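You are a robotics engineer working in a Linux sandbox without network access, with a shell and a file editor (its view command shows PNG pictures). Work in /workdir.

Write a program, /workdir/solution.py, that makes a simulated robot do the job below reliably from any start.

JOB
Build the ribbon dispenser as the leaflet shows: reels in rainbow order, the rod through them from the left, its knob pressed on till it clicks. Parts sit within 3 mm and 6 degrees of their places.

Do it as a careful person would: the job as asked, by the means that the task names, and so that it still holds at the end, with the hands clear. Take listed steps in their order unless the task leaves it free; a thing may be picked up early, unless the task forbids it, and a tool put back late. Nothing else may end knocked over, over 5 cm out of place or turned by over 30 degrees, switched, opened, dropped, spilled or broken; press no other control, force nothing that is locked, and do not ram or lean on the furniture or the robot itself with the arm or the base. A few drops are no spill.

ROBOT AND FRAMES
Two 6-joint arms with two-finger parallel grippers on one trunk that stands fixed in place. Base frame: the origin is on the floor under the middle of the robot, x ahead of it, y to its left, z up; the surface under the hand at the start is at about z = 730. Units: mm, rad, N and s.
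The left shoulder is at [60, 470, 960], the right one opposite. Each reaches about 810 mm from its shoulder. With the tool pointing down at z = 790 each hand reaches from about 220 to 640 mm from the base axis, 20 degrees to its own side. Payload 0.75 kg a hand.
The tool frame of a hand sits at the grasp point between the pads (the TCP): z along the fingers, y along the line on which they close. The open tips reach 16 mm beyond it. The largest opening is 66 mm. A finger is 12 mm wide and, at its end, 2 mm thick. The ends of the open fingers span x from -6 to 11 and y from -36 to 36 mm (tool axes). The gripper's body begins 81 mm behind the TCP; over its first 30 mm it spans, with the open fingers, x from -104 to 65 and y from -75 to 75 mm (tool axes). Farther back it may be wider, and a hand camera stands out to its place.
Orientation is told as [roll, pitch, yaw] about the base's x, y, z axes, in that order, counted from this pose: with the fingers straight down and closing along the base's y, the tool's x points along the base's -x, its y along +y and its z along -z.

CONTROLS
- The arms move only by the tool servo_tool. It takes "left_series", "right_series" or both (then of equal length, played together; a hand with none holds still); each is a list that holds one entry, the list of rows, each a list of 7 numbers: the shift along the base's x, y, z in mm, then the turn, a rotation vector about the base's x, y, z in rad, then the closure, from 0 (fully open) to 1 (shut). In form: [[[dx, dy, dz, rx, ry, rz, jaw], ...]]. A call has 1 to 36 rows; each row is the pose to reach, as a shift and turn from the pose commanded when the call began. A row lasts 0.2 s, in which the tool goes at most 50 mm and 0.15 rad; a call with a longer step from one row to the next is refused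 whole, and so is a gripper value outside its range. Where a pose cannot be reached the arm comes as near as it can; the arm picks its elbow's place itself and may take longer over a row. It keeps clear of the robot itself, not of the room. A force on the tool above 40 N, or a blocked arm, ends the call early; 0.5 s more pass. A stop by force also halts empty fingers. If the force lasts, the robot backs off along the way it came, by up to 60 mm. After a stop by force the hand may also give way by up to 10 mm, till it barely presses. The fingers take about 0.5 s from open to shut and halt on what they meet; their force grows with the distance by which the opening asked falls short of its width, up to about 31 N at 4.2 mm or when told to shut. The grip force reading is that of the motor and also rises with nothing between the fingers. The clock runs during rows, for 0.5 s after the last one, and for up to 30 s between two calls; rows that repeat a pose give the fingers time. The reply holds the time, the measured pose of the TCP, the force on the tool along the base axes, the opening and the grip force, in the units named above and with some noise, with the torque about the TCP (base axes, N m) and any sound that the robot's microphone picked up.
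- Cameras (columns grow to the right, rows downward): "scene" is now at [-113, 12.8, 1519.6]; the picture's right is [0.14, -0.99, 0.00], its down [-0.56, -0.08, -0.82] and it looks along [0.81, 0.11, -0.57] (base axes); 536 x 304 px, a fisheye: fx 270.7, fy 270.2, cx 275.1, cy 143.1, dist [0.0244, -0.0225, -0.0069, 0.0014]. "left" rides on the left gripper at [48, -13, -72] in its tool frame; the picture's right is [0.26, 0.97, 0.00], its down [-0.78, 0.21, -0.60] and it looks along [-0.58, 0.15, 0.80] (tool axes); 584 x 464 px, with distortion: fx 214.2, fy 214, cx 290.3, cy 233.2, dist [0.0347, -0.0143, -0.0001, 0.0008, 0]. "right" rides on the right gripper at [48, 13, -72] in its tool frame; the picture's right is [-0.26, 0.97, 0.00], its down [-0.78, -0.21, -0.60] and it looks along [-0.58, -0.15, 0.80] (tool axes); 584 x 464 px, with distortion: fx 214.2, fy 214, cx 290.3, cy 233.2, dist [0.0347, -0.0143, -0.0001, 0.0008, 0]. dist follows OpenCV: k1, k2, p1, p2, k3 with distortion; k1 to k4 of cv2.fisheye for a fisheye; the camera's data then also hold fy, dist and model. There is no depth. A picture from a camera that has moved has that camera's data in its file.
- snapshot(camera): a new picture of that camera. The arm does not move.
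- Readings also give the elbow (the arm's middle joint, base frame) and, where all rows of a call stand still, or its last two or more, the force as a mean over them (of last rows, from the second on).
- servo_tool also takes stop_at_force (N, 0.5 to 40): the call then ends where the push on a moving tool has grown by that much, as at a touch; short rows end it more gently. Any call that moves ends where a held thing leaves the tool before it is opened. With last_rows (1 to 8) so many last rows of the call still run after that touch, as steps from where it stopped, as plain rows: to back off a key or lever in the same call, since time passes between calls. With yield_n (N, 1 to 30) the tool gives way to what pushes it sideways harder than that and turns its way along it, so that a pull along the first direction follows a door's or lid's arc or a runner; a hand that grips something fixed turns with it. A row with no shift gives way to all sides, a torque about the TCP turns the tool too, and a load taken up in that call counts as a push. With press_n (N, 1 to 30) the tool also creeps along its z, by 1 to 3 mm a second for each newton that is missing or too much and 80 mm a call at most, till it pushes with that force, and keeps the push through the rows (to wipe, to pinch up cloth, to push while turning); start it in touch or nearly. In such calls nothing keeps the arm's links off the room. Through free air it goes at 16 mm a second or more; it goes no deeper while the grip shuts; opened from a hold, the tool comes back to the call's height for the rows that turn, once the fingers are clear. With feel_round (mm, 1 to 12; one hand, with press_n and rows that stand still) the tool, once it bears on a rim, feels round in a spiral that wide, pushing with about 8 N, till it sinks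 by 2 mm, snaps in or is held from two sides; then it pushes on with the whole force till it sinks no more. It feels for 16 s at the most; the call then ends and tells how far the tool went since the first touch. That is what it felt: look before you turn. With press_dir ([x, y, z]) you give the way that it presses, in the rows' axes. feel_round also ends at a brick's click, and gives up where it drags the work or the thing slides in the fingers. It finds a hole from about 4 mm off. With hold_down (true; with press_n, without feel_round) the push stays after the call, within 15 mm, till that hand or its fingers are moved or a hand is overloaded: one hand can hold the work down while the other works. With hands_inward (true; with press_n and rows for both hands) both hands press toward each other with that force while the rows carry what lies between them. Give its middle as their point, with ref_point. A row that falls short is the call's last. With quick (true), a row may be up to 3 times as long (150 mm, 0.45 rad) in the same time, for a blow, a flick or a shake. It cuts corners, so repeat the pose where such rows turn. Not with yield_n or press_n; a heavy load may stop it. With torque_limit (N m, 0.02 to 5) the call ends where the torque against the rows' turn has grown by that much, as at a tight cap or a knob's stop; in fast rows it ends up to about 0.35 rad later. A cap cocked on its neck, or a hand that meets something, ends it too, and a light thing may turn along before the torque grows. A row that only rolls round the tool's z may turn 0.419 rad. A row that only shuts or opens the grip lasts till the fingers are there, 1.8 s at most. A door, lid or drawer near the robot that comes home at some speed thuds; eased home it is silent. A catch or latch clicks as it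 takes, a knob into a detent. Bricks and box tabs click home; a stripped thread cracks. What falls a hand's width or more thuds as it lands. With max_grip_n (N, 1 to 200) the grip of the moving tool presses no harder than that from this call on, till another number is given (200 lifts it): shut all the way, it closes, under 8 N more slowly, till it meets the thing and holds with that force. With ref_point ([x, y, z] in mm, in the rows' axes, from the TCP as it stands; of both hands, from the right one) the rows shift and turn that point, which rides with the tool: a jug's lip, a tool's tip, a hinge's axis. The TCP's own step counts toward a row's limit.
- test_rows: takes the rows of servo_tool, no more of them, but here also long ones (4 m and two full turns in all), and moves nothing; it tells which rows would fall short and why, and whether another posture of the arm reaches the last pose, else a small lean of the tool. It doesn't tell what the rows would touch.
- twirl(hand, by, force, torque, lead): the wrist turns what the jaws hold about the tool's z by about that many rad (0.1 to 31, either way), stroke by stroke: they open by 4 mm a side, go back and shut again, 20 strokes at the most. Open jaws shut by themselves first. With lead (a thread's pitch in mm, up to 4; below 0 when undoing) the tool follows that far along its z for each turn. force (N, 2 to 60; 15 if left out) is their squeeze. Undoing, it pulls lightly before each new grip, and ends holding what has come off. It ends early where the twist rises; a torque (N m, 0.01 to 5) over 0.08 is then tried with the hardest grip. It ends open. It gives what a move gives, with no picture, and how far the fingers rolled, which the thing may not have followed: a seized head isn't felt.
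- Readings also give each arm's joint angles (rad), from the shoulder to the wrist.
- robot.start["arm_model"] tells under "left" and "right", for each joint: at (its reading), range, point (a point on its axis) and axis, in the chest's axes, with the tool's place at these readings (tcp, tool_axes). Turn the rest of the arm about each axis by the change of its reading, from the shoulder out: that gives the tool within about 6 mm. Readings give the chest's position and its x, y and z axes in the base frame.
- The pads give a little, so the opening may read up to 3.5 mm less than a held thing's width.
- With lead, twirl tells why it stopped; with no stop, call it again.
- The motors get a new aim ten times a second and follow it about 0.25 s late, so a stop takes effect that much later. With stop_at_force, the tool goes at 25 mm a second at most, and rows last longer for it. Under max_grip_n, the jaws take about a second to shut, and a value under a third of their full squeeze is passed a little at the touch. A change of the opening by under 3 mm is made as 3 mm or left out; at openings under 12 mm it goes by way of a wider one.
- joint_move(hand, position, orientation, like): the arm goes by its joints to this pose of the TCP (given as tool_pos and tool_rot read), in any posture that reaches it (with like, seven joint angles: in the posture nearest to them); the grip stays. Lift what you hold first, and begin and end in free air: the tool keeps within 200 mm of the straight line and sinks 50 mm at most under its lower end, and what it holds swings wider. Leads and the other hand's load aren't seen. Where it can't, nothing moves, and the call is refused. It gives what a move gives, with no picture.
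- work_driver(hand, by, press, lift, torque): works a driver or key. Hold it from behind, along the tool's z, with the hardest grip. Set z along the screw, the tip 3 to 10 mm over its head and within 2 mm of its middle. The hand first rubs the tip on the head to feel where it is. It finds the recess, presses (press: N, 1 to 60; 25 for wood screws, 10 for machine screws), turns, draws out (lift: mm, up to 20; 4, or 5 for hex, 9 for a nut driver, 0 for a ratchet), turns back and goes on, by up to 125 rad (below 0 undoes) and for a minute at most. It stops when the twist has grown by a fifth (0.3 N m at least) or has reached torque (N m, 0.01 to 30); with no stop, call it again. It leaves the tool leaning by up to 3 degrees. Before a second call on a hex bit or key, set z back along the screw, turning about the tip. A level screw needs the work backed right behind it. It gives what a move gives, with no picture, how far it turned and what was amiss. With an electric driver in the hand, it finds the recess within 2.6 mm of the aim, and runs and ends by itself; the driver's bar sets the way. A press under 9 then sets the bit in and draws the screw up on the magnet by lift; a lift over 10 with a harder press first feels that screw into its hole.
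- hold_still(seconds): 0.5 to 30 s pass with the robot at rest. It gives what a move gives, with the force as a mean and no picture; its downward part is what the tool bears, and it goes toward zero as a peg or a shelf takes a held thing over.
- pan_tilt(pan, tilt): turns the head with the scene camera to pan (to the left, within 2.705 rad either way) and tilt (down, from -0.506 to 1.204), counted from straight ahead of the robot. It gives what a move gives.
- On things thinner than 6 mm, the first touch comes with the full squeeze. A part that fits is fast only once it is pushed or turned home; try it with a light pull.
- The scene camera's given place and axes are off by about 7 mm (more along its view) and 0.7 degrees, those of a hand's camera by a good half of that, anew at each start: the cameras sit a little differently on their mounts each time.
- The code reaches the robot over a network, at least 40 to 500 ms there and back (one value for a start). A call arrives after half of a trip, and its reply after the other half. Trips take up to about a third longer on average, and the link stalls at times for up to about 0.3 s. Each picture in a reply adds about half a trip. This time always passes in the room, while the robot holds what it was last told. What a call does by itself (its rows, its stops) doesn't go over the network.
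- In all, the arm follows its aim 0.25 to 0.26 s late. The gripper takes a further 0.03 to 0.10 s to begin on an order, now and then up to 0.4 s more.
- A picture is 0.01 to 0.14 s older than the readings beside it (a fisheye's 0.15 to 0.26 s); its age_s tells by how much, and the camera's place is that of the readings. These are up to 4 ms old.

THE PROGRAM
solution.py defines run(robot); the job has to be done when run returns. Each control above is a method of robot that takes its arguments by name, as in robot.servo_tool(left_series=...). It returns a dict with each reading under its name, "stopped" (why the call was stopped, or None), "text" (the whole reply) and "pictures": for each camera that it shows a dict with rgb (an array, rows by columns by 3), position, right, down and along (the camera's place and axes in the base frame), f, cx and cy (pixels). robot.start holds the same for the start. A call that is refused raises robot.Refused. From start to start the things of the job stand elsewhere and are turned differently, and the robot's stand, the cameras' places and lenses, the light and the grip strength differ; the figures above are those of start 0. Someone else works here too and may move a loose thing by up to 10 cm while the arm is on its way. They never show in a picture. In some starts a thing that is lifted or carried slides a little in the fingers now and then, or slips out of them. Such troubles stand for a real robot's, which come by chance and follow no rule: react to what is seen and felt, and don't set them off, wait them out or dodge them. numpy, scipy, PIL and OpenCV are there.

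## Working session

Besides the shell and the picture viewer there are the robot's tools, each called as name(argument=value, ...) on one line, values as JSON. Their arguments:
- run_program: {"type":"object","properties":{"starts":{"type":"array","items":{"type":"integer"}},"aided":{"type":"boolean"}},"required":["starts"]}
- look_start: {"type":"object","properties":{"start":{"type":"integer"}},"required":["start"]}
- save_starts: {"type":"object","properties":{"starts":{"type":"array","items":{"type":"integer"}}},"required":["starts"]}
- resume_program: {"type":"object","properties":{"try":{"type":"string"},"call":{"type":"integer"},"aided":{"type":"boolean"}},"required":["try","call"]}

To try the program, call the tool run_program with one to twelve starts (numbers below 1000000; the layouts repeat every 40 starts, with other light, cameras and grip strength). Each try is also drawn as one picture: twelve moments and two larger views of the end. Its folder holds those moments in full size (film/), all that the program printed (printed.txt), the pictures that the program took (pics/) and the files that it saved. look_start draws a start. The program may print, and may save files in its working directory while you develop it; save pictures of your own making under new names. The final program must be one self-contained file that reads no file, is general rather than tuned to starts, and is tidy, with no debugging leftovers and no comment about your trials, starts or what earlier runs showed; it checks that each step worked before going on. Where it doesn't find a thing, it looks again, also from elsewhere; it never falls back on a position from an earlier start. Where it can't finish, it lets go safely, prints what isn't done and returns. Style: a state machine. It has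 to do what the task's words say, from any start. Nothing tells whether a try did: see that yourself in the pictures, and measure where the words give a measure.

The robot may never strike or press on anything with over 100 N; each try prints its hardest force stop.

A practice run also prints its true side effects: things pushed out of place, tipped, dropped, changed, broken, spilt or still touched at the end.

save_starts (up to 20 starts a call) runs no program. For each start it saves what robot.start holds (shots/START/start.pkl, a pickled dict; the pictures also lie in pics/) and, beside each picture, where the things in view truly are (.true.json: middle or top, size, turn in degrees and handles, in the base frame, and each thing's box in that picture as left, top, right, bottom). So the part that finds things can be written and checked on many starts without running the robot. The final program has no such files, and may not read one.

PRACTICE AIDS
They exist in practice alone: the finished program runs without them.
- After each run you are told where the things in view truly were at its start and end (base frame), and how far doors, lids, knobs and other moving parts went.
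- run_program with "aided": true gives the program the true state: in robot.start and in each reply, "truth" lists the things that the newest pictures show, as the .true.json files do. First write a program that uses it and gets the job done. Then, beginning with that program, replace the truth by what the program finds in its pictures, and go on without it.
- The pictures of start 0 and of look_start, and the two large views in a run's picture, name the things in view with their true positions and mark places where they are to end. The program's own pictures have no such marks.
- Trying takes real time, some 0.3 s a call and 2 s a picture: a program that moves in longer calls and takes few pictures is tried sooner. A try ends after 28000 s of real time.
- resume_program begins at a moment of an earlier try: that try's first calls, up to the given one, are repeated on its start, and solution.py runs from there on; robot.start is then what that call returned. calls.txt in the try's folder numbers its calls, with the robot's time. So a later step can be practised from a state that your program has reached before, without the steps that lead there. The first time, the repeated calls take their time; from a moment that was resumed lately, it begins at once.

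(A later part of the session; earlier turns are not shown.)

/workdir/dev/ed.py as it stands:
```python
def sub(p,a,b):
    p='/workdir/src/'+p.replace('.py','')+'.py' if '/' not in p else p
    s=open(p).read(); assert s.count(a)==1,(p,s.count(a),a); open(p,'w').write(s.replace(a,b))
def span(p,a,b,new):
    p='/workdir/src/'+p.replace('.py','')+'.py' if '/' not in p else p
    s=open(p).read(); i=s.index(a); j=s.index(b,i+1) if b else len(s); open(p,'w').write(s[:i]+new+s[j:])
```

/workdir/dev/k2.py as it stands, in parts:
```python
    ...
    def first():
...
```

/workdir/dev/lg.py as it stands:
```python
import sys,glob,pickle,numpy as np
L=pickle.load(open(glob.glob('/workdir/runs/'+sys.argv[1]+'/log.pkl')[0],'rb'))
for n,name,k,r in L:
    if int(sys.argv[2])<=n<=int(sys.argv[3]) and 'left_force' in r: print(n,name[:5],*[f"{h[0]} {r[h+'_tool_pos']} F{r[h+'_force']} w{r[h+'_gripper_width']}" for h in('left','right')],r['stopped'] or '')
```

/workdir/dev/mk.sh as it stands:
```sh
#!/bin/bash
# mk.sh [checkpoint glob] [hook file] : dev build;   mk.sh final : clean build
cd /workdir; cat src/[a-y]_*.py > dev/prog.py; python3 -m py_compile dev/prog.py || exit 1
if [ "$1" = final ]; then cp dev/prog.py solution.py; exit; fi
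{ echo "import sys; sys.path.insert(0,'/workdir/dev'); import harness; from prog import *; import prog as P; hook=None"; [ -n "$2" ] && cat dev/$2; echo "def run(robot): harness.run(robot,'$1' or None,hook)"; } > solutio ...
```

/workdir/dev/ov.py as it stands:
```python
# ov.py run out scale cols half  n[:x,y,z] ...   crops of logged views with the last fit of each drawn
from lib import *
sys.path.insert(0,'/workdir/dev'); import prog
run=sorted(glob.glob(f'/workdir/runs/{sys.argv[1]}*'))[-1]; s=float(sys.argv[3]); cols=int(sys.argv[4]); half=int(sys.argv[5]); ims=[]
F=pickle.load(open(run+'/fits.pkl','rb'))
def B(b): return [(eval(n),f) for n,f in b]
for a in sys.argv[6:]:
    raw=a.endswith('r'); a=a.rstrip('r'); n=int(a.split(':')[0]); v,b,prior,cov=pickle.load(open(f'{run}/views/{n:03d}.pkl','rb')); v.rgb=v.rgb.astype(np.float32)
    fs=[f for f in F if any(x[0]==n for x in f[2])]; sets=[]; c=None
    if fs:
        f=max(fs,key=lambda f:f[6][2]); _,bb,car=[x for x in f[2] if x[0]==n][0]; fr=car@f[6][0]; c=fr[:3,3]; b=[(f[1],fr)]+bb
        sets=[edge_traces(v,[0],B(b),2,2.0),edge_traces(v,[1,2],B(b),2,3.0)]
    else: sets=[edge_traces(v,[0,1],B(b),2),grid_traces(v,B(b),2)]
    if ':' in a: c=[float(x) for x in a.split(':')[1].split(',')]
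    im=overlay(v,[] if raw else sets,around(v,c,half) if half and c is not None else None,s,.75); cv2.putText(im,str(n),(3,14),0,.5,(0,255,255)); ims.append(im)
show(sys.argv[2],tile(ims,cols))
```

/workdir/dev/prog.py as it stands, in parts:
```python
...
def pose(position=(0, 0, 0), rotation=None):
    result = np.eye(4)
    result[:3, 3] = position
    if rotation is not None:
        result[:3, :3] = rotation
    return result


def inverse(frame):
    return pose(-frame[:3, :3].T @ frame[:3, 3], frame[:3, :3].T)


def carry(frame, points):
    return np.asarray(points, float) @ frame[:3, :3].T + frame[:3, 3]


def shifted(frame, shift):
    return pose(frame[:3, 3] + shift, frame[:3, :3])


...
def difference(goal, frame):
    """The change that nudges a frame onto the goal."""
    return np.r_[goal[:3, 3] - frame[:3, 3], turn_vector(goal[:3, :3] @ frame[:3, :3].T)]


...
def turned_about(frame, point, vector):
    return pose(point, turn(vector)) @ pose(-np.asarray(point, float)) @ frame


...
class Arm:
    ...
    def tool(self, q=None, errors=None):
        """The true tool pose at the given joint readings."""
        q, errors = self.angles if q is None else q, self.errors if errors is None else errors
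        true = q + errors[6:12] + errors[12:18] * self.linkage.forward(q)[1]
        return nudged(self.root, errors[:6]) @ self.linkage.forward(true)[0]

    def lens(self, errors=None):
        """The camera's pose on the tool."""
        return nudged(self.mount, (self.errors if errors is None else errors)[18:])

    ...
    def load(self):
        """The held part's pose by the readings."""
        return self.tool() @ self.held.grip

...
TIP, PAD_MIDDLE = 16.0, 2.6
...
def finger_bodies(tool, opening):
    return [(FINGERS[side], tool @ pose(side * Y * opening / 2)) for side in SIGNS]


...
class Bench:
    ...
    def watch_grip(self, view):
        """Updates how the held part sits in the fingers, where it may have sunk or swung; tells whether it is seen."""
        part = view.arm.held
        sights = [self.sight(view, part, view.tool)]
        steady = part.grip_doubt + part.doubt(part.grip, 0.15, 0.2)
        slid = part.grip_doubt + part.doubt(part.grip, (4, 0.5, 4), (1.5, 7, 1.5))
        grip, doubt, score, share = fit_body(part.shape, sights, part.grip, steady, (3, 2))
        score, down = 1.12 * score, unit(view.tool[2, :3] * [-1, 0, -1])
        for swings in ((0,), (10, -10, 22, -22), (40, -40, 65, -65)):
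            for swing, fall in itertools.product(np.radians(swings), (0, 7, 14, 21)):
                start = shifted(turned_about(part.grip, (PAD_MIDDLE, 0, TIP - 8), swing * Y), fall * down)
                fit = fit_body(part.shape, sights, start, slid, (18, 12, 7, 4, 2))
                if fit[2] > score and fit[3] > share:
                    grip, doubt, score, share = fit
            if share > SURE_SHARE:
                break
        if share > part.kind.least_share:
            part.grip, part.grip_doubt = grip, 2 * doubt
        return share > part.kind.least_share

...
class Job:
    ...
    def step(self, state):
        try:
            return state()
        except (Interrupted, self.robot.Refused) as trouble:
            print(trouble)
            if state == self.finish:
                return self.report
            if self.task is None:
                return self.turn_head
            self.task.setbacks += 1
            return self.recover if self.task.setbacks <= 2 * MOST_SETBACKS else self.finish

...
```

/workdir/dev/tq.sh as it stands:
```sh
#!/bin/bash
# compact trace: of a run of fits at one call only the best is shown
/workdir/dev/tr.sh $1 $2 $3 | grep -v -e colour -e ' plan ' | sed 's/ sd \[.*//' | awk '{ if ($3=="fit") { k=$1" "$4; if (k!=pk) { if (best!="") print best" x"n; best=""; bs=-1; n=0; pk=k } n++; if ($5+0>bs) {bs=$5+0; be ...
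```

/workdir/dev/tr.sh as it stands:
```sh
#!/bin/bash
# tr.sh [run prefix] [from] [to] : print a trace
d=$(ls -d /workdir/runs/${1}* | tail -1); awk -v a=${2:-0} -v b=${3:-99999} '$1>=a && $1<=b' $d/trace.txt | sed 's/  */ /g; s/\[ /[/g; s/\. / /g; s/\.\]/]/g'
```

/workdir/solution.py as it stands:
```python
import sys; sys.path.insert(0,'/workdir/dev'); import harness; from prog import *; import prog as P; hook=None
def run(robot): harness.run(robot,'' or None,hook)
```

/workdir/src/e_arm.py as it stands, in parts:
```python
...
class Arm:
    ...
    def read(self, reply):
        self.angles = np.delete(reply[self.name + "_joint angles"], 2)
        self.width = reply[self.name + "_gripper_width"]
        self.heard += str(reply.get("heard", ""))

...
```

```bash
cd /workdir/dev; export OMP_NUM_THREADS=1 OPENBLAS_NUM_THREADS=1; cat > t50.py <<'E'
import sys,glob,pickle,os,numpy as np
os.chdir('/tmp'); sys.path.insert(0,'/workdir/dev')
import prog as P, harness as H
np.set_printoptions(precision=1,suppress=True)
for d in sorted(glob.glob('/workdir/runs/03[45]*')+glob.glob('/workdir/runs/029*')):
    C=sorted(glob.glob(d+'/ck/*'),key=os.path.getmtime)
    for a,f in zip(C,C[1:]):
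        if not a.endswith('fit_rail.pkl'): continue
        try: job,st,n=H.U(open(f,'rb')).load()
        except Exception as e: break
        p=job.part; b=job.bench
        if p.grip is None: continue
        if not os.path.exists(f'{d}/views/{n:03d}.pkl'): continue
        v=pickle.load(open(f'{d}/views/{n:03d}.pkl','rb'))[0]
        fr=v.pose@P.inverse(job.arm.lens())@p.grip
        pegs=sorted((P.carry(c.pose,(0,0,74+5)) for c in b.cheeks),key=lambda q:-q@job.arm.tool()[:3,0])
        holes=P.carry(fr,[(0,76.5,0),(0,-76.5,0)])
        print(d[-11:],n,st[:7],job.arm.name[0],*[min(holes-q,key=np.linalg.norm) for q in pegs],'gap %.1f'%np.linalg.norm(pegs[0]-pegs[1]),'tcp',P.inverse(p.grip)[:3,3])
E
python3 t50.py; python3 ov.py 035_start20 out 1 3 0 378r 394r 411r
```

```text
/029_start1 318 release r [-0.4  0.1  0.4] [-0.4  0.3  0.2] gap 153.2 tcp [ -0.2 -26.3  13.3]
029_start10 335 recover r [0.2 0.3 0.3] [ 1.8 -0.2  9. ] gap 153.2 tcp [ 0.2 41.7 15.4]
029_start10 350 release r [-0.2  1.6 -0.4] [0.5 1.8 0.2] gap 152.8 tcp [ 0.2 41.9 15.6]
029_start11 339 release r [0.2 0.6 1.3] [-0.2  0.3  0.9] gap 152.7 tcp [ -0.7 -26.9  11.7]
029_start15 306 release l [-0.1  0.3 -0.6] [-0.7  0.9  0.4] gap 153.6 tcp [ 0.1 -0.  15.4]
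029_start27 400 release r [-0.4  0.3 -0.2] [-0.6 -0.1  0.2] gap 153.5 tcp [-0.  -2.8 14.3]
029_start39 341 release r [-0.6 -0.6 -0.1] [-0.7 -0.4  0.2] gap 152.8 tcp [ 0.  17.5 15.3]
/029_start4 379 release r [0.4 0.  0. ] [ 0.8  0.1 -0.2] gap 152.9 tcp [-0.4 -2.5 15.3]
/029_start5 310 release l [-0.7 -0.3  0.2] [-0.7 -0.3  0.2] gap 153.0 tcp [-0.5 20.9 14.1]
/029_start6 337 recover r [0.2 3.3 0.6] [-0.1  2.8  7.8] gap 153.3 tcp [ 0.7  5.5 16.6]
/029_start6 348 recover r [-0.3  6.1  8.9] [1.  5.8 7.5] gap 153.3 tcp [ 0.4  6.7 16.7]
/029_start6 353 recover r [-0.3  0.7 24.3] [ 0.1  0.4 23.7] gap 153.3 tcp [ 0.3  6.9 16.7]
/029_start6 366 recover r [0.4 4.2 9.1] [1.8 3.8 7.3] gap 153.3 tcp [ 0.2  8.2 16.6]
/029_start6 381 recover r [-1.3  8.2  8.7] [-0.7  7.8  8.1] gap 153.3 tcp [ 0.1 12.  16.1]
/029_start6 395 recover r [1.4 3.3 9.1] [3.  3.  7.2] gap 153.3 tcp [ 0.1 10.4 16.1]
/029_start6 406 recover r [-0.2  5.6  9. ] [0.6 5.3 6.8] gap 153.3 tcp [ 0.2 11.6 15.9]
/029_start6 420 recover r [0.8 3.7 9.2] [2.2 3.4 6.9] gap 153.3 tcp [ 0.2 12.4 15.6]
/029_start6 432 recover r [0.3 2.  9. ] [0.9 1.7 7.9] gap 153.3 tcp [ 0.   9.3 15.1]
/029_start6 445 release r [0.6 2.6 0.2] [ 1.3  2.3 -1.1] gap 153.3 tcp [ 0.   9.8 14.9]
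/029_start6 478 release r [-0.9  1.2 -0.3] [0.2 0.4 0.1] gap 153.8 tcp [ 0.1 22.5 12.1]
034_start10 346 release r [-0.4  0.4 -0. ] [-0.1  0.5  0.6] gap 152.9 tcp [ 0.3 50.2 16.2]
034_start12 327 release l [-0.5 -0.6  0.3] [-0.3 -1.   0.4] gap 152.6 tcp [ 0.4 35.3 16.7]
034_start13 353 release r [-0.5 -0.2 -0.1] [-0.4 -0.1 -0.1] gap 152.9 tcp [ 0.1 30.1 13.9]
034_start20 402 release r [-0.2  0.9  0.1] [0.1 0.8 0.4] gap 153.1 tcp [-0.2 34.2 15. ]
034_start23 329 release r [-0.5  0.3  0.2] [0.3 0.6 0.4] gap 152.6 tcp [-0.1 33.5 14.6]
034_start25 348 recover r [-1.4  1.5  9. ] [  1.7  -1.  -19.1] gap 153.0 tcp [ 0.2 32.4 13.7]
034_start25 365 recover r [-0.6 -1.7 10. ] [  0.2  -5.  -21.5] gap 153.0 tcp [ 0.5 31.1 13.9]
034_start25 381 recover r [-2.6 -0.5  9.9] [ -0.9  -3.2 -18.1] gap 153.1 tcp [ 2.1 25.9 14.8]
034_start25 393 recover r [ 1.4 -0.6  9. ] [  1.5  -2.7 -15.8] gap 153.1 tcp [ 2.3 25.3 11.9]
034_start25 408 recover r [0.2 6.9 8.4] [ 1.   6.8 11.6] gap 153.1 tcp [ 2.  25.5 11.7]
034_start25 423 recover r [0.5 6.  8.3] [ 1.5  5.9 11.7] gap 153.1 tcp [ 1.9 25.4 11.6]
034_start25 439 recover r [-0.4  4.3  8.4] [ 0.3  4.3 11.7] gap 153.0 tcp [ 1.7 25.3 11.5]
034_start25 454 recover r [1.9 4.4 8. ] [ 3.6  4.3 11.1] gap 153.0 tcp [ 1.5 25.3 11.5]
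034_start25 469 recover r [0.4 5.3 8.5] [ 0.4  5.3 10.9] gap 153.1 tcp [ 1.3 25.4 11.5]
034_start27 336 release r [-0.5 -0.2  0.3] [-0.3 -0.2  0.1] gap 153.0 tcp [-0.1 30.3 11.4]
034_start30 363 release r [0.5 0.5 0.4] [0.7 0.2 0.8] gap 153.3 tcp [-0.2 33.2 14.7]
/034_start8 313 recover l [ 0.5 -3.6  8.9] [ 0.4 -2.6  0.3] gap 153.8 tcp [-0.3 34.3 14.8]
/034_start8 324 release l [-0.3 -0.4  0. ] [0.2 0.2 0.7] gap 153.6 tcp [-0.3 34.3 14.8]
035_start16 459 release r [-0.5  0.1 -0. ] [-0.3  0.8  0.2] gap 152.3 tcp [-0.2 31.  11.2]
035_start17 337 release r [ 0.  -0.4  0.1] [ 0.5 -0.6  0.1] gap 153.2 tcp [-0.2 30.  13. ]
035_start18 343 recover r [0.7 1.3 0.7] [2.2 0.7 9.2] gap 153.4 tcp [-0.  35.5 14.9]
035_start18 358 release r [0.  0.5 0.4] [0.5 0.3 0.6] gap 153.2 tcp [-0.  35.5 14.7]
035_start19 364 recover r [0.  5.8 9.7] [1.  6.  9.2] gap 152.8 tcp [-0.5 35.5 15. ]
035_start19 380 release r [-0.5  1.2  0.8] [-0.3  1.3  1.4] gap 152.9 tcp [-0.5 35.5 14.7]
035_start20 378 recover r [-0.4  3.1  0.9] [-0.1  3.3  9.6] gap 152.6 tcp [-0.2 35.5 14.2]
035_start20 394 recover r [-0.5  0.1  1.2] [-0.2  0.2  9.6] gap 152.7 tcp [-0.2 34.7 13.8]
035_start20 411 recover r [2.1 4.6 9.4] [2.9 4.9 9.3] gap 152.7 tcp [-0.2 35.3 14. ]
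035_start20 455 release r [-0.3 -1.   0.7] [-0.4 -0.6  0.7] gap 152.6 tcp [ 0.  48.1 15.1]
035_start21 337 release r [0.3 0.5 0.4] [0.4 0.2 0.4] gap 153.2 tcp [-0.2 32.6 15.1]
035_start22 349 release r [-0.1 -0.1  1.3] [ 0.6 -0.1  0.4] gap 152.9 tcp [-0.4 32.2 14.9]
035_start25 355 recover r [0.1 3.5 9.5] [0.8 3.6 0.1] gap 152.6 tcp [-0.1 34.3 13.8]
035_start25 367 release r [-0.4  0.2  0.8] [0.4 0.9 0.3] gap 152.3 tcp [-0.2 34.2 13.8]
035_start38 381 release r [-0.2 -0.7 -0.2] [ 0.4 -0.4  0.2] gap 152.7 tcp [-0.5 33.  16.3]
```

View /workdir/v/out.png

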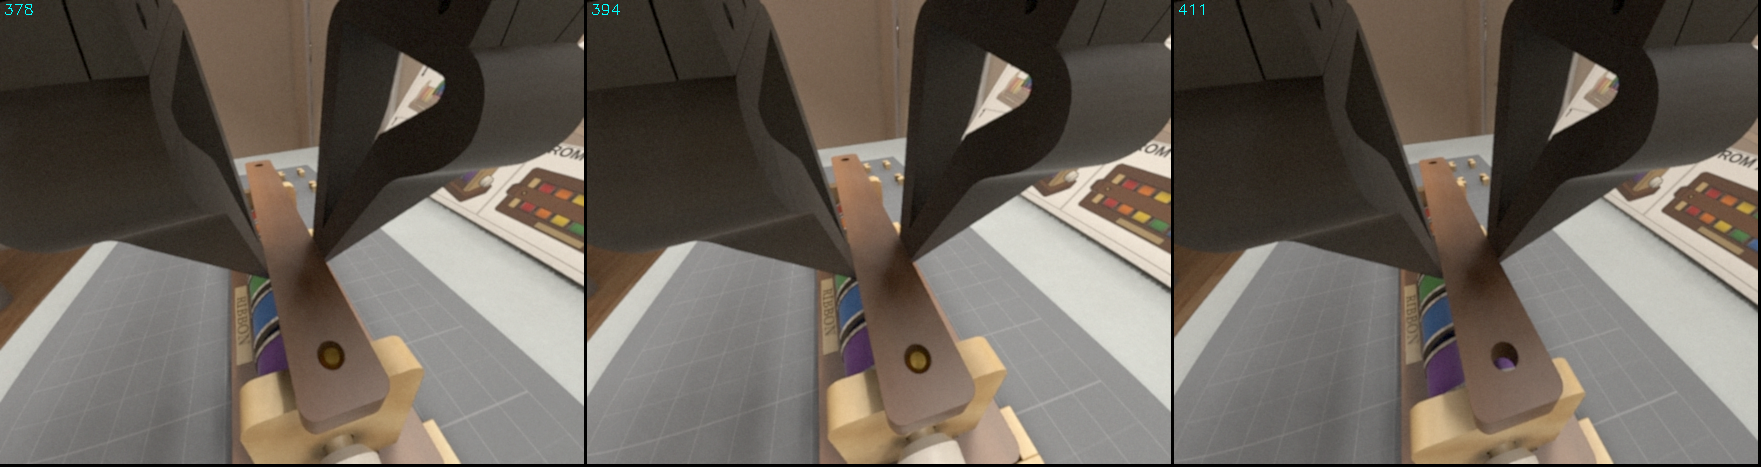

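```bash
cd /workdir/dev; ./tq.sh 035_start16 305 375 | grep -v -e 'fit BASE' | cut -c1-125 | awk 'NR<=75'; python3 lg.py 035_start16 322 333
```

```text
739 cam 1.27 0/1 [-0.6 0 -0.1 -0 -0.1 0 ] s1 0.1s
739 fit ROD 28 0.60 [-1 0.9 -0.2 -0 0 0 ] x1
741 move l 5 at [-0.3 127.4 49.4] err [2 2.6 -1.3 0.3 0.1 0.3] F [-3 4 2]
742 move l 1 at [0.5 125.8 52 ] err [2.9 1.1 1.3 0 -0.2 0.1] F [-1 1 0]
743 move l 1 at [0.2 125.2 52.2] err [2.5 0.4 1.4 -0.3 -0 0.1] F [2 -2 0]
743 cam 1.30 0/1 [-0.3 0.1 0.2 -0 -0.1 0 ] s0 0.1s
746 move l 5 at [-0.6 119.6 49 ] err [1.8 2.7 -1.8 -0 0.2 0.2] F [-5 5 1]
747 move l 2 at [-2.2 118 49.1] err [0.1 1.1 -1.6 0 0.2 0.1] F [1 1 0]
748 move l 1 at [-2.2 118 49.1] err [0.1 1.1 -1.6 0 0.2 0.1] F [0 1 0]
748 STATE set_knob knob
751 move r 7 at [-1.9 -124.2 54.7] err [0.2 1.3 1.2 0.1 -0.3 -0.1] F [2 0 2]
752 move r 1 at [-2.9 -125.9 53.9] err [-0.8 -0.4 0.4 0.1 0.2 -0.1] F [-4 0 1]
752 cam 1.21 0/1 [-0 -0.2 0.1 0 -0 -0 ] s0 0.1s
752 fit KNOB 25 0.73 [0 0 -0.2 0 0 -0 ] x5
752 fit ROD 14 0.41 [0 -0.6 -0 0 -0 0 ] x1
754 move r 4 at [-1.2 -114.8 53.2] err [-0.1 -0.3 -0.2 0.2 0.1 0 ] F [-4 -1 1]
754 aim short 0.2 beside 0.2 trim [0.1 0 0.1 -0.1 0 -0 ]
756 move r 4 at [0.8 -108.9 52.1] err [1.8 -6.2 -1.4 -0 0 -0.6] F [-3 -3 2]
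756 aim short 6.2 beside 2.4 trim [0.1 0 0.1 -0.1 0 -0 ]
758 move r 4 at [-1.6 -119.1 53.4] err [-0.6 0.9 -0.1 0 -0 -0.2] F [4 0 -3]
758 aim short -0.9 beside 0.5 trim [0.3 0 0.1 -0.1 0 0.1]
758 cam 1.20 0/1 [0 -0.1 0.3 0 -0.1 0 ] s0 0.1s
758 fit KNOB 25 0.73 [0.1 0 -0.1 -0 -0 0.1] x5
760 move r 3 at [-1.8 -114.9 52.1] err [-1 -0.4 -1.2 -0 0.1 -0.2] F [-4 -1 2]
760 aim short 0.4 beside 1.3 trim [0.7 0 0.7 -0 0 0.2]
762 move r 4 at [-0.2 -114.2 53.7] err [0.2 0.2 -0.2 -0.2 -0 -0 ] F [-4 -1 2]
762 aim short -0.2 beside 1.0 trim [0.2 0 0.5 0.1 0 0.1]
763 move r 4 at [-1.2 -114.3 52.5] err [-0.3 0.2 -1.1 -0.1 -0.1 -0 ] F [-3 -1 2]
763 aim short -0.2 beside 0.7 trim [0.3 0 0.8 0.1 0 0 ]
765 move r 4 at [-0.4 -102 52.4] err [0.4 1 -1.6 -0.1 -0 -0.2] F [-4 -1 2]
765 aim short -1.0 beside 1.1 trim [-0.2 0 1.3 0.1 0 0.1]
765 STATE press_knob knob
768 force 6.0 [array([-1.2, 117.6, 51.3]), array([1.7, -101.8, 54.1])]
770 force 11.0 [array([-2.4, 118.4, 48.6]), array([1.1, -101.3, 53.5])]
772 force 16.0 [array([-2.9, 118.1, 48.7]), array([0.5, -101.8, 52.4])]
775 force 16.0 [array([0.4, 116.6, 52.7]), array([0.4, -101.5, 52.9])]
777 STOPPED stopped in row 8 (left hand): the arm was blocked (hand on something outside); the commanded pose is now the meas
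779 PRINT the knob has not clicked
779 STATE recover knob
783 move l 8 at [-10.6 138.8 80.2] err [-2.1 -1.5 -4.4 -0.3 0.4 -0.2] F [4 -6 -4]
783 STATE withdraw knob
785 move r 7 at [-2.6 -126.5 50.9] err [-0.4 -1.1 -2.3 -0 -0.1 -0 ] F [3 1 -2]
785 STATE review_grip knob
785 cam 1.18 0/1 [0.2 0.3 -0 0 0 0 ] s0 0.1s
785 fit KNOB 7 0.16 [2.3 -0.1 0.3 -0.3 0.6 0.4] x37
785 STATE set_down knob
801 move l 56 at [-170 557.2 255.4] err [0.8 -0.5 0.3 0.1 -0.3 0.3] F [3 -1 1]
808 move r 25 at [-129.3 -248.9 43.9] err [0.7 -1.2 -1.7 -0.3 0 -0.2] F [0 0 1]
808 cam 1.07 0/1 [0.2 0.3 -0.3 -0 0.1 0 ] s0 0.1s
808 fit KNOB 9 0.19 [0.7 -0 1 0.1 -6 -0.1] x37
810 move r 3 at [-131 -247.8 23.5] err [-0.9 -0.1 -1.1 0.1 0.5 -0.1] F [-2 -1 2]
810 cam 1.02 0/1 [0.6 0.3 -0.1 -0.1 0.2 0 ] s1 0.1s
810 fit KNOB 7 0.21 [-0.1 -0 1.5 0.1 1.3 -0.2] x37
813 press r err [-0.3 0.9 1 0.4 0.1 0.2] want [-0 -0 -1] F [0 1 8]
813 STATE release knob
816 jaw r 38 38.4
819 move r 9 at [-129.9 -272 63.6] err [-0 -0 -0.4 0.1 0 0.1] F [0 1 -3]
819 STATE check knob
819 cam 1.06 0/1 [0 0.1 0 0 0 -0 ] s0 0.1s
819 fit KNOB 8 0.17 [0.2 0.5 -0 0 -0 -0 ] x1
819 PRINT the knob is not where it was set down
819 STATE recover knob
822 STATE find knob
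827 move r 21 at [-188.4 -220.3 112 ] err [-2.3 -0.6 -0.4 -0 0.4 0.2] F [1 0 -3]
827 cam 0.98 0/1 [0.4 0.1 0 0 -0.1 -0 ] s0 0.1s
827 fit KNOB 28 0.59 [0.7 -1 -0 0.1 -0 4.5] x39
827 spot knob True 1 [-130.5 -250.2 11 ] [0.1 1 0 ]
831 move r 7 at [-171.8 -237.1 69.4] err [0.5 1.1 0.8 -0.1 0.1 0.6] F [1 0 2]
831 cam 1.06 0/1 [0.3 0.1 -0.1 -0 0 -0 ] s0 0.1s
836 move r 14 at [-152 -288.1 68.5] err [1.3 -0.8 -0.1 -0.2 -0.2 -0.1] F [-1 0 0]
836 cam 1.09 0/1 [0.1 -0 -0.1 0 -0 0 ] s0 0.1s
846 move r 27 at [-131.2 -207.1 67.6] err [-1.1 -0.5 -1.1 0.2 0.2 0.1] F [-2 -1 2]
846 cam 1.22 0/1 [0.3 0.3 -0.1 -0.1 0 0 ] s0 0.1s
846 fit KNOB 135 0.64 [-0.3 0.1 -0.3 0.6 -0 2.7] x40
846 spot knob True 4 [-130.4 -250.1 10.6] [0 1 0]
322 servo l [493.2, -35.0, 780.7] F[-1.6, 0.6, 0.5] w0.0 r [499.7, -264.0, 790.6] F[-3.1, -0.6, 1.7] w20.6 
323 servo l [493.2, -35.0, 780.7] F[-1.2, 1.5, 0.1] w0.0 r [500.0, -251.3, 790.3] F[-4.4, -1.4, 1.6] w20.6 
324 servo l [493.9, -35.8, 782.5] F[5.0, 1.6, -3.3] w0.0 r [502.0, -251.0, 791.8] F[-1.3, -6.8, 0.2] w20.6 
325 servo l [492.2, -34.8, 780.3] F[1.1, 10.0, -2.6] w0.0 r [501.5, -250.3, 791.2] F[-1.2, -12.4, 1.7] w20.6 
326 servo l [491.9, -35.3, 780.5] F[-0.5, 13.5, -2.1] w0.0 r [500.9, -250.6, 790.5] F[-1.6, -15.4, -1.1] w20.6 
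327 servo l [495.8, -36.9, 785.0] F[-0.1, 14.7, -1.2] w0.0 r [500.9, -250.9, 790.7] F[-1.8, -15.1, 0.1] w20.6 
328 servo l [494.8, -39.1, 787.0] F[-0.1, 1.8, 0.8] w0.0 r [498.4, -244.9, 790.8] F[-0.3, 0.1, 0.2] w20.4 stopped in row 8 (left hand): the arm was blocked (hand on something outside); the commanded pose is now the measured one
329 servo l [495.0, -38.9, 787.0] F[-1.4, 2.2, 0.8] w0.0 r [498.4, -245.0, 790.7] F[-0.7, 0.7, -0.2] w20.4 
330 servo l [495.0, -38.9, 787.0] F[-1.0, 2.7, -0.6] w0.0 r [498.4, -245.0, 790.7] F[1.5, 0.9, -0.5] w20.4 
331 servo l [483.9, -14.7, 811.5] F[4.5, -5.7, -4.0] w0.0 r [498.4, -245.0, 790.7] F[0.9, 0.0, 0.0] w20.4 
332 servo l [483.9, -14.7, 811.6] F[5.0, -4.6, -2.3] w0.0 r [498.3, -275.1, 789.1] F[3.4, 0.7, -2.3] w20.4 
```

```bash
cd /workdir/dev; export OMP_NUM_THREADS=1 OPENBLAS_NUM_THREADS=1; python3 - <<'E'
import pickle
L=pickle.load(open('/workdir/runs/035_start16/log.pkl','rb'))
for n,name,k,r in L:
    if n in(328,): print(r['text'][:1500])
E
grep -n "^3[0-3][0-9] " ../runs/035_start16/trace.txt | grep -e cam -e 'jaw' | cut -c1-60 | tail -8; ./tq.sh 035_start16 398 432 | grep -e force -e aim -e SOUND -e 'fit ROD' -e 'fit KNOB'| cut -c1-110; ls ../runs/035_start16/views | awk -F. '$1>300 && $1<345' | tr '\n' ' '
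```

```text
t: 777.0
left_tool_pos: [494.8, -39.1, 787.0]
left_tool_rot: [-0.349, 0.649, 1.348]
left_force: [-0.1, 1.8, 0.8]
left_ft_torque: [0.0, 0.05, 0.0]
left_gripper_width: 0.0
left_finger_force: 25.2
left_joint angles: [0.773, 0.988, 0.0, 1.065, 0.665, 0.518, 1.749]
left_elbow: [263.0, 271.8, 1074.8]
right_tool_pos: [498.4, -244.9, 790.8]
right_tool_rot: [-0.042, 0.525, -1.569]
right_force: [-0.3, 0.1, 0.2]
right_ft_torque: [0.07, -0.01, -0.03]
right_gripper_width: 20.4
right_finger_force: 31.9
right_joint angles: [0.272, 0.677, 0.0, 1.593, 0.689, 0.892, 1.381]
right_elbow: [286.1, -407.2, 1157.1]
left joints allow a turn about the tool's z of: [4.712, -1.222]
right joints allow a turn about the tool's z of: [1.571, -4.363]
chest position: [0.0, -0.0, 960.2]
chest axes: [[1.0, 0.0, 0.0], [0.0, 1.0, 0.0], [0.0, 0.0, 1.0]]
head pan, tilt: [-0.309, 0.846]
stops so far: 1
stopped in row 8 (left hand): the arm was blocked (hand on something outside); the commanded pose is now the measured one
937:302  725   cam 1.23 0/1 [-0.3  0.2  0.2  0.  -0.   0. ] 
945:302  725 plan left 1.6 take [ 2. -6. -7.] cam [-2. -8.  
947:305  739   cam 1.27 0/1 [-0.6  0.  -0.1 -0.  -0.1  0. ] 
953:309  743   cam 1.30 0/1 [-0.3  0.1  0.2 -0.  -0.1  0. ] 
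960:315  752   cam 1.21 0/1 [-0.  -0.2  0.1  0.  -0.  -0. ] 
974:319  758   cam 1.20 0/1 [ 0.  -0.1  0.3  0.  -0.1  0. ] 
1000:333  785   cam 1.18 0/1 [ 0.2  0.3 -0.   0.   0.   0. ]
1041:339  808   cam 1.07 0/1 [ 0.2  0.3 -0.3 -0.   0.1  0. ]
972 fit KNOB 27 0.75 [0.2 0 -0.3 -0 0 0 ] x5
972 fit ROD 10 0.34 [-0.2 0.4 -0 0 -0 -0.1] x1
974 aim short 0.6 beside 1.2 trim [0.1 0 0.7 -0.1 0 0.2]
976 aim short 1.0 beside 1.2 trim [0.1 0 1.4 -0 0 0.1]
978 aim short 0.4 beside 0.9 trim [0.5 0 1.9 0.1 0 -0.1]
979 aim short 1.4 beside 1.5 trim [-0.4 0 1.9 -0 0 0.2]
981 aim short 6.8 beside 3.5 trim [-0.4 0 1.9 -0 0 0.2]
983 aim short -0.4 beside 1.1 trim [-0.8 0 1.3 0 0 0.2]
983 fit KNOB 27 0.77 [0.1 -0 -0.1 0 0.1 -0.1] x5
985 aim short -0.5 beside 1.6 trim [-0.3 0 0.6 0 0 0 ]
987 aim short -2.2 beside 1.3 trim [-0.6 0 -0.1 -0.1 0 0.2]
989 aim short 0.6 beside 1.9 trim [-0.8 0 1 0 0 0.1]
991 aim short -0.6 beside 2.2 trim [0.2 0 2 0.1 0 0.1]
992 aim short 1.5 beside 0.9 trim [-0.3 0 1.6 0 0 0.3]
995 force 6.0 [array([-2.5, 116.4, 51.8]), array([-0.5, -102.4, 52.3])]
997 force 11.0 [array([-2.1, 115.9, 51.3]), array([1.4, -103 , 53.2])]
1000 force 16.0 [array([1.5, 115.7, 55.4]), array([-0.3, -103.2, 52.3])]
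1002 SOUND ['heard: snap']
1002 force 16.0 [array([1.7, 115.4, 55.9]), array([-0.3, -102.9, 52.1])]
1019 fit KNOB 25 0.74 [-0.2 0 -0.1 -0 0.1 0.1] x5
302.pkl 305.pkl 309.pkl 315.pkl 319.pkl 333.pkl 339.pkl 341.pkl 
```

```bash
cd /workdir/dev; export OMP_NUM_THREADS=1 OPENBLAS_NUM_THREADS=1; python3 ov.py 035_start16 out 1 3 0 319r 333r 339r 341r 346r 309r
```

```text
(no output)
```

View /workdir/v/out.png

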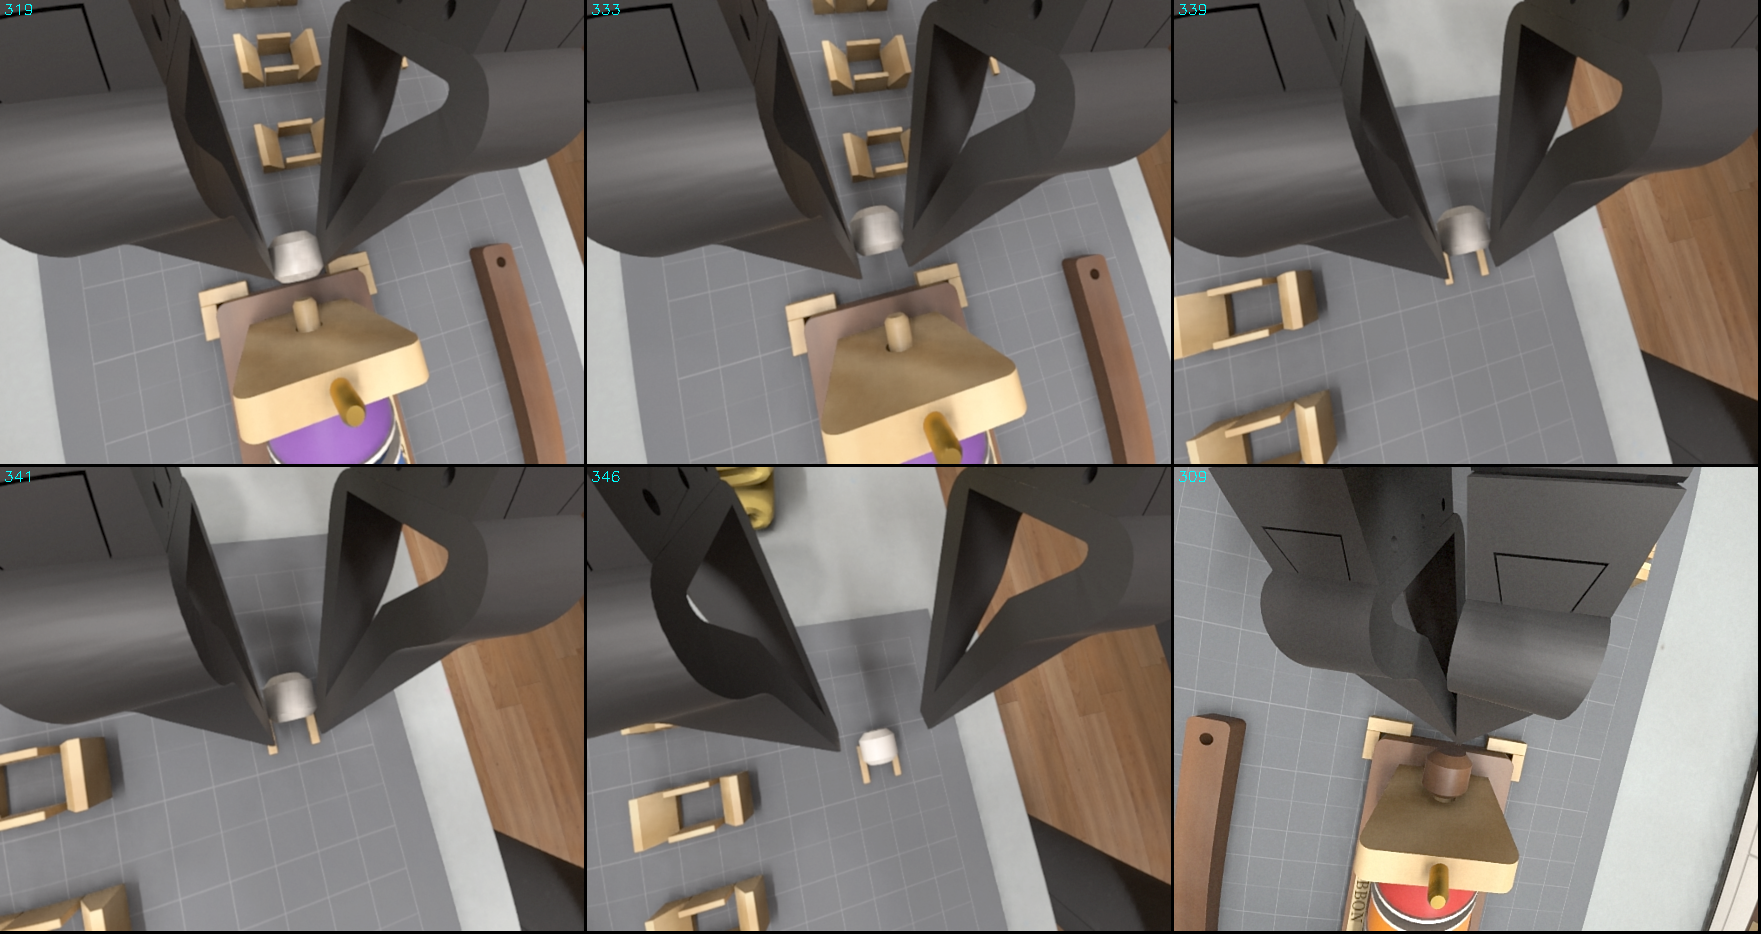

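```bash
cd /workdir/dev; export OMP_NUM_THREADS=1 OPENBLAS_NUM_THREADS=1; cat > t51.py <<'E'
import glob,re,sys,numpy as np
for d in sorted(sum((glob.glob('/workdir/runs/'+a+'*') for a in sys.argv[1:]),[])):
    try: T=open(d+'/trace.txt').read().split('\n')
    except Exception: continue
    on=False; o=''
    for l in T:
        w=l.split()
        if len(w)<3: continue
        if w[2]=='STATE':
            if on: o+=' => '+w[3][:7]+' |'
            on=w[3]=='press_knob'; first=None
        elif on and w[2]=='force':
            a=[float(x) for x in re.findall(r'-?\d+\.?\d*',l.split('[array',1)[1])]
            if first is None: first=a
            o+=' L%.0f,%.0f,%.0f R%.0f'%(a[0]-first[0],a[1]-first[1],a[2]-first[2],a[4]-first[4]) if a is not first else ' 1st'
            o+=';'
        elif on and w[2]=='SOUND': o+=' SNAP'
        elif on and w[2]=='STOPPED': o+=' STOP-'+w[7][1]
    if o: print(d.split('/')[-1],o)
E
python3 t51.py 029 030 031 032 033 034 035
```

```text
029_start1  1st; L-1,-2,1 R-1; L-1,-2,1 R-0; L-1,-1,1 R0; L-1,-2,1 R1; L-1,-1,1 R1; L-2,-2,1 R1; L1,-1,1 R1; SNAP L-0,-2,1 R2; => tug_kno |
029_start10  1st; L1,0,1 R0; L1,0,1 R1; L1,2,0 R1; L1,2,0 R1; L1,1,1 R1; L0,1,-0 R1; STOP-r => recover |
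029_start11  1st; L0,-0,0 R0; L0,-1,1 R0; L-0,-1,1 R0; L-0,-1,1 R0; L-0,-1,1 R0; SNAP L0,-1,1 R1; => tug_kno |
029_start15  1st; SNAP L-0,-0,0 R0; => tug_kno |
029_start27  1st; L1,-1,1 R-0; L0,-1,1 R-0; L0,-0,1 R-0; L-0,-1,1 R-0; L0,-1,1 R-0; L0,-1,0 R-0; L-1,-1,-0 R-0; L-1,-2,0 R-0; L-0,-2,1 R1; => tug_kno |
029_start39  1st; L-3,-0,-4 R-0; L-1,-0,-2 R-1; SNAP L-2,-1,-1 R-1; => tug_kno |
029_start4  1st; L0,0,-0 R0; SNAP L-1,-1,0 R1; => tug_kno |
029_start5  1st; L-0,0,-0 R0; L-0,-0,-0 R-0; L-0,-0,1 R-1; L-0,-0,1 R-1; L-1,-0,1 R-1; SNAP L-1,-1,1 R0; => tug_kno |
029_start6  1st; L0,0,-0 R1; L-1,0,-1 R0; L-0,0,-1 R0; L1,0,0 R1; SNAP L-0,-0,-0 R1; => tug_kno |
031_start10  1st; L2,0,1 R-1; STOP-r L2,-0,1 R1; STOP-r L1,-3,2 R5; STOP-l L1,-3,3 R6; STOP-l L1,-3,4 R7; => centre_ |
034_start10  1st; L0,0,0 R0; L-0,1,-0 R0; L-0,1,-0 R1; STOP-r L1,1,0 R2; STOP-r L-1,-0,-1 R1; STOP-r L-2,-1,-0 R1; STOP-l L1,-2,2 R2; STOP-l SNAP L-1,-2,-1 R8; => centre_ |
034_start12  1st; L0,-1,1 R-0; L-0,-1,1 R0; SNAP L0,-2,1 R1; => centre_ |
034_start13  1st; L1,-0,0 R0; SNAP L2,-0,0 R1; => centre_ |
034_start20  1st; L-1,-1,-1 R1; L-1,-1,-1 R1; L-2,-1,-0 R1; STOP-r SNAP L-2,-2,-0 R10; => centre_ |
034_start23  1st; L-0,-1,0 R0; SNAP L0,-1,1 R-0; => centre_ |
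034_start25  1st; SNAP L-1,-1,1 R0; => centre_ |
034_start27  1st; L1,1,-0 R0; L-1,0,-2 R0; L0,0,0 R0; L0,-0,-0 R0; STOP-l SNAP L-2,-1,-2 R2; => centre_ |
034_start30  1st; SNAP L0,-1,1 R-0; => centre_ |
034_start8  1st; L0,-0,0 R0; SNAP L-0,-1,0 R1; => centre_ |
035_start16  1st; L-1,1,-3 R0; L-2,0,-3 R0; L2,-1,1 R0; STOP-l => recover | 1st; L0,-0,-0 R-1; L4,-1,4 R-1; SNAP L4,-1,4 R-0; => centre_ |
035_start17  1st; L1,-1,0 R-1; L2,-2,2 R-1; SNAP L2,-3,4 R-1; => centre_ |
035_start18  1st; L-0,0,0 R0; L-0,-0,1 R0; L-0,-0,1 R0; STOP-l STOP-l SNAP => centre_ |
035_start19  1st; L0,0,-1 R0; L0,0,-1 R0; L0,0,-1 R0; SNAP L-0,0,-0 R1; => centre_ |
035_start20  1st; L0,0,1 R1; L1,-0,1 R0; SNAP L0,-0,1 R1; => centre_ |
035_start21  1st; L-1,0,-1 R-0; L0,0,0 R0; SNAP L0,-0,1 R0; => centre_ |
035_start22  1st; L0,-0,0 R0; SNAP L-0,-0,1 R1; => centre_ |
035_start25  1st; L-1,-0,-0 R-0; SNAP L-0,-1,-0 R0; => centre_ |
035_start38  1st; SNAP L-3,-0,-0 R1; => centre_ |
```

```bash
cd /workdir/dev; export OMP_NUM_THREADS=1 OPENBLAS_NUM_THREADS=1; cat > u.py <<'E'
from ed import *
sub('g_bench','''        for swings in ((0,), (10, -10, 22, -22), (40, -40, 65, -65)):
            for swing, fall in itertools.product(np.radians(swings), (0, 7, 14, 21)):
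                start = shifted(turned_about(part.grip, (PAD_MIDDLE, 0, TIP - 8), swing * Y), fall * down)
''','''        slides = [*np.outer((0, 7, 14, 21, -9), down), *np.outer((9, -9), np.cross(down, Y))]
        for swings in ((0,), (10, -10, 22, -22), (40, -40, 65, -65)):
            for swing, slide in itertools.product(np.radians(swings), slides):
                start = shifted(turned_about(part.grip, (PAD_MIDDLE, 0, TIP - 8), swing * Y), slide)
''')
sub('g_bench','where it may have sunk or swung','where it may have slid or swung')
sub('h_job','except (Interrupted, self.robot.Refused) as trouble:','except (Interrupted, self.robot.Refused, np.linalg.LinAlgError) as trouble:')
E
PYTHONPATH=. python3 u.py && ./mk.sh && cat > t52.py <<'E'
import sys,glob,pickle,os,numpy as np,time
os.chdir('/tmp'); sys.path.insert(0,'/workdir/dev')
import prog as P, harness as H
np.set_printoptions(precision=1,suppress=True)
d='/workdir/runs/035_start16'
job,st,n=H.U(open(d+'/ck/332_review_grip.pkl','rb')).load(); b=job.bench; arm=job.arm
for n in(333,339,341):
    v,bod,_,_=pickle.load(open(f'{d}/views/{n}.pkl','rb')); v.rgb=v.rgb.astype(np.float32); v.arm=arm; v.tool=v.pose@P.inverse(arm.lens()); v.fingers=P.finger_bodies(v.tool,arm.width)
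    g=job.part.grip; t=time.time(); print(b.watch_grip(v),P.difference(job.part.grip,g)*[1,1,1,57,57,57],time.time()-t)
E
python3 t52.py
```

```text
True [-9.9 -0.  -5.   0.3  0.  -0.5] 0.1480424404144287
True [ 0.  -0.   0.   0.   0.2 -0.1] 0.1449429988861084
True [ 0.   0.  -0.   0.   0.3 -0.1] 0.14320087432861328
```

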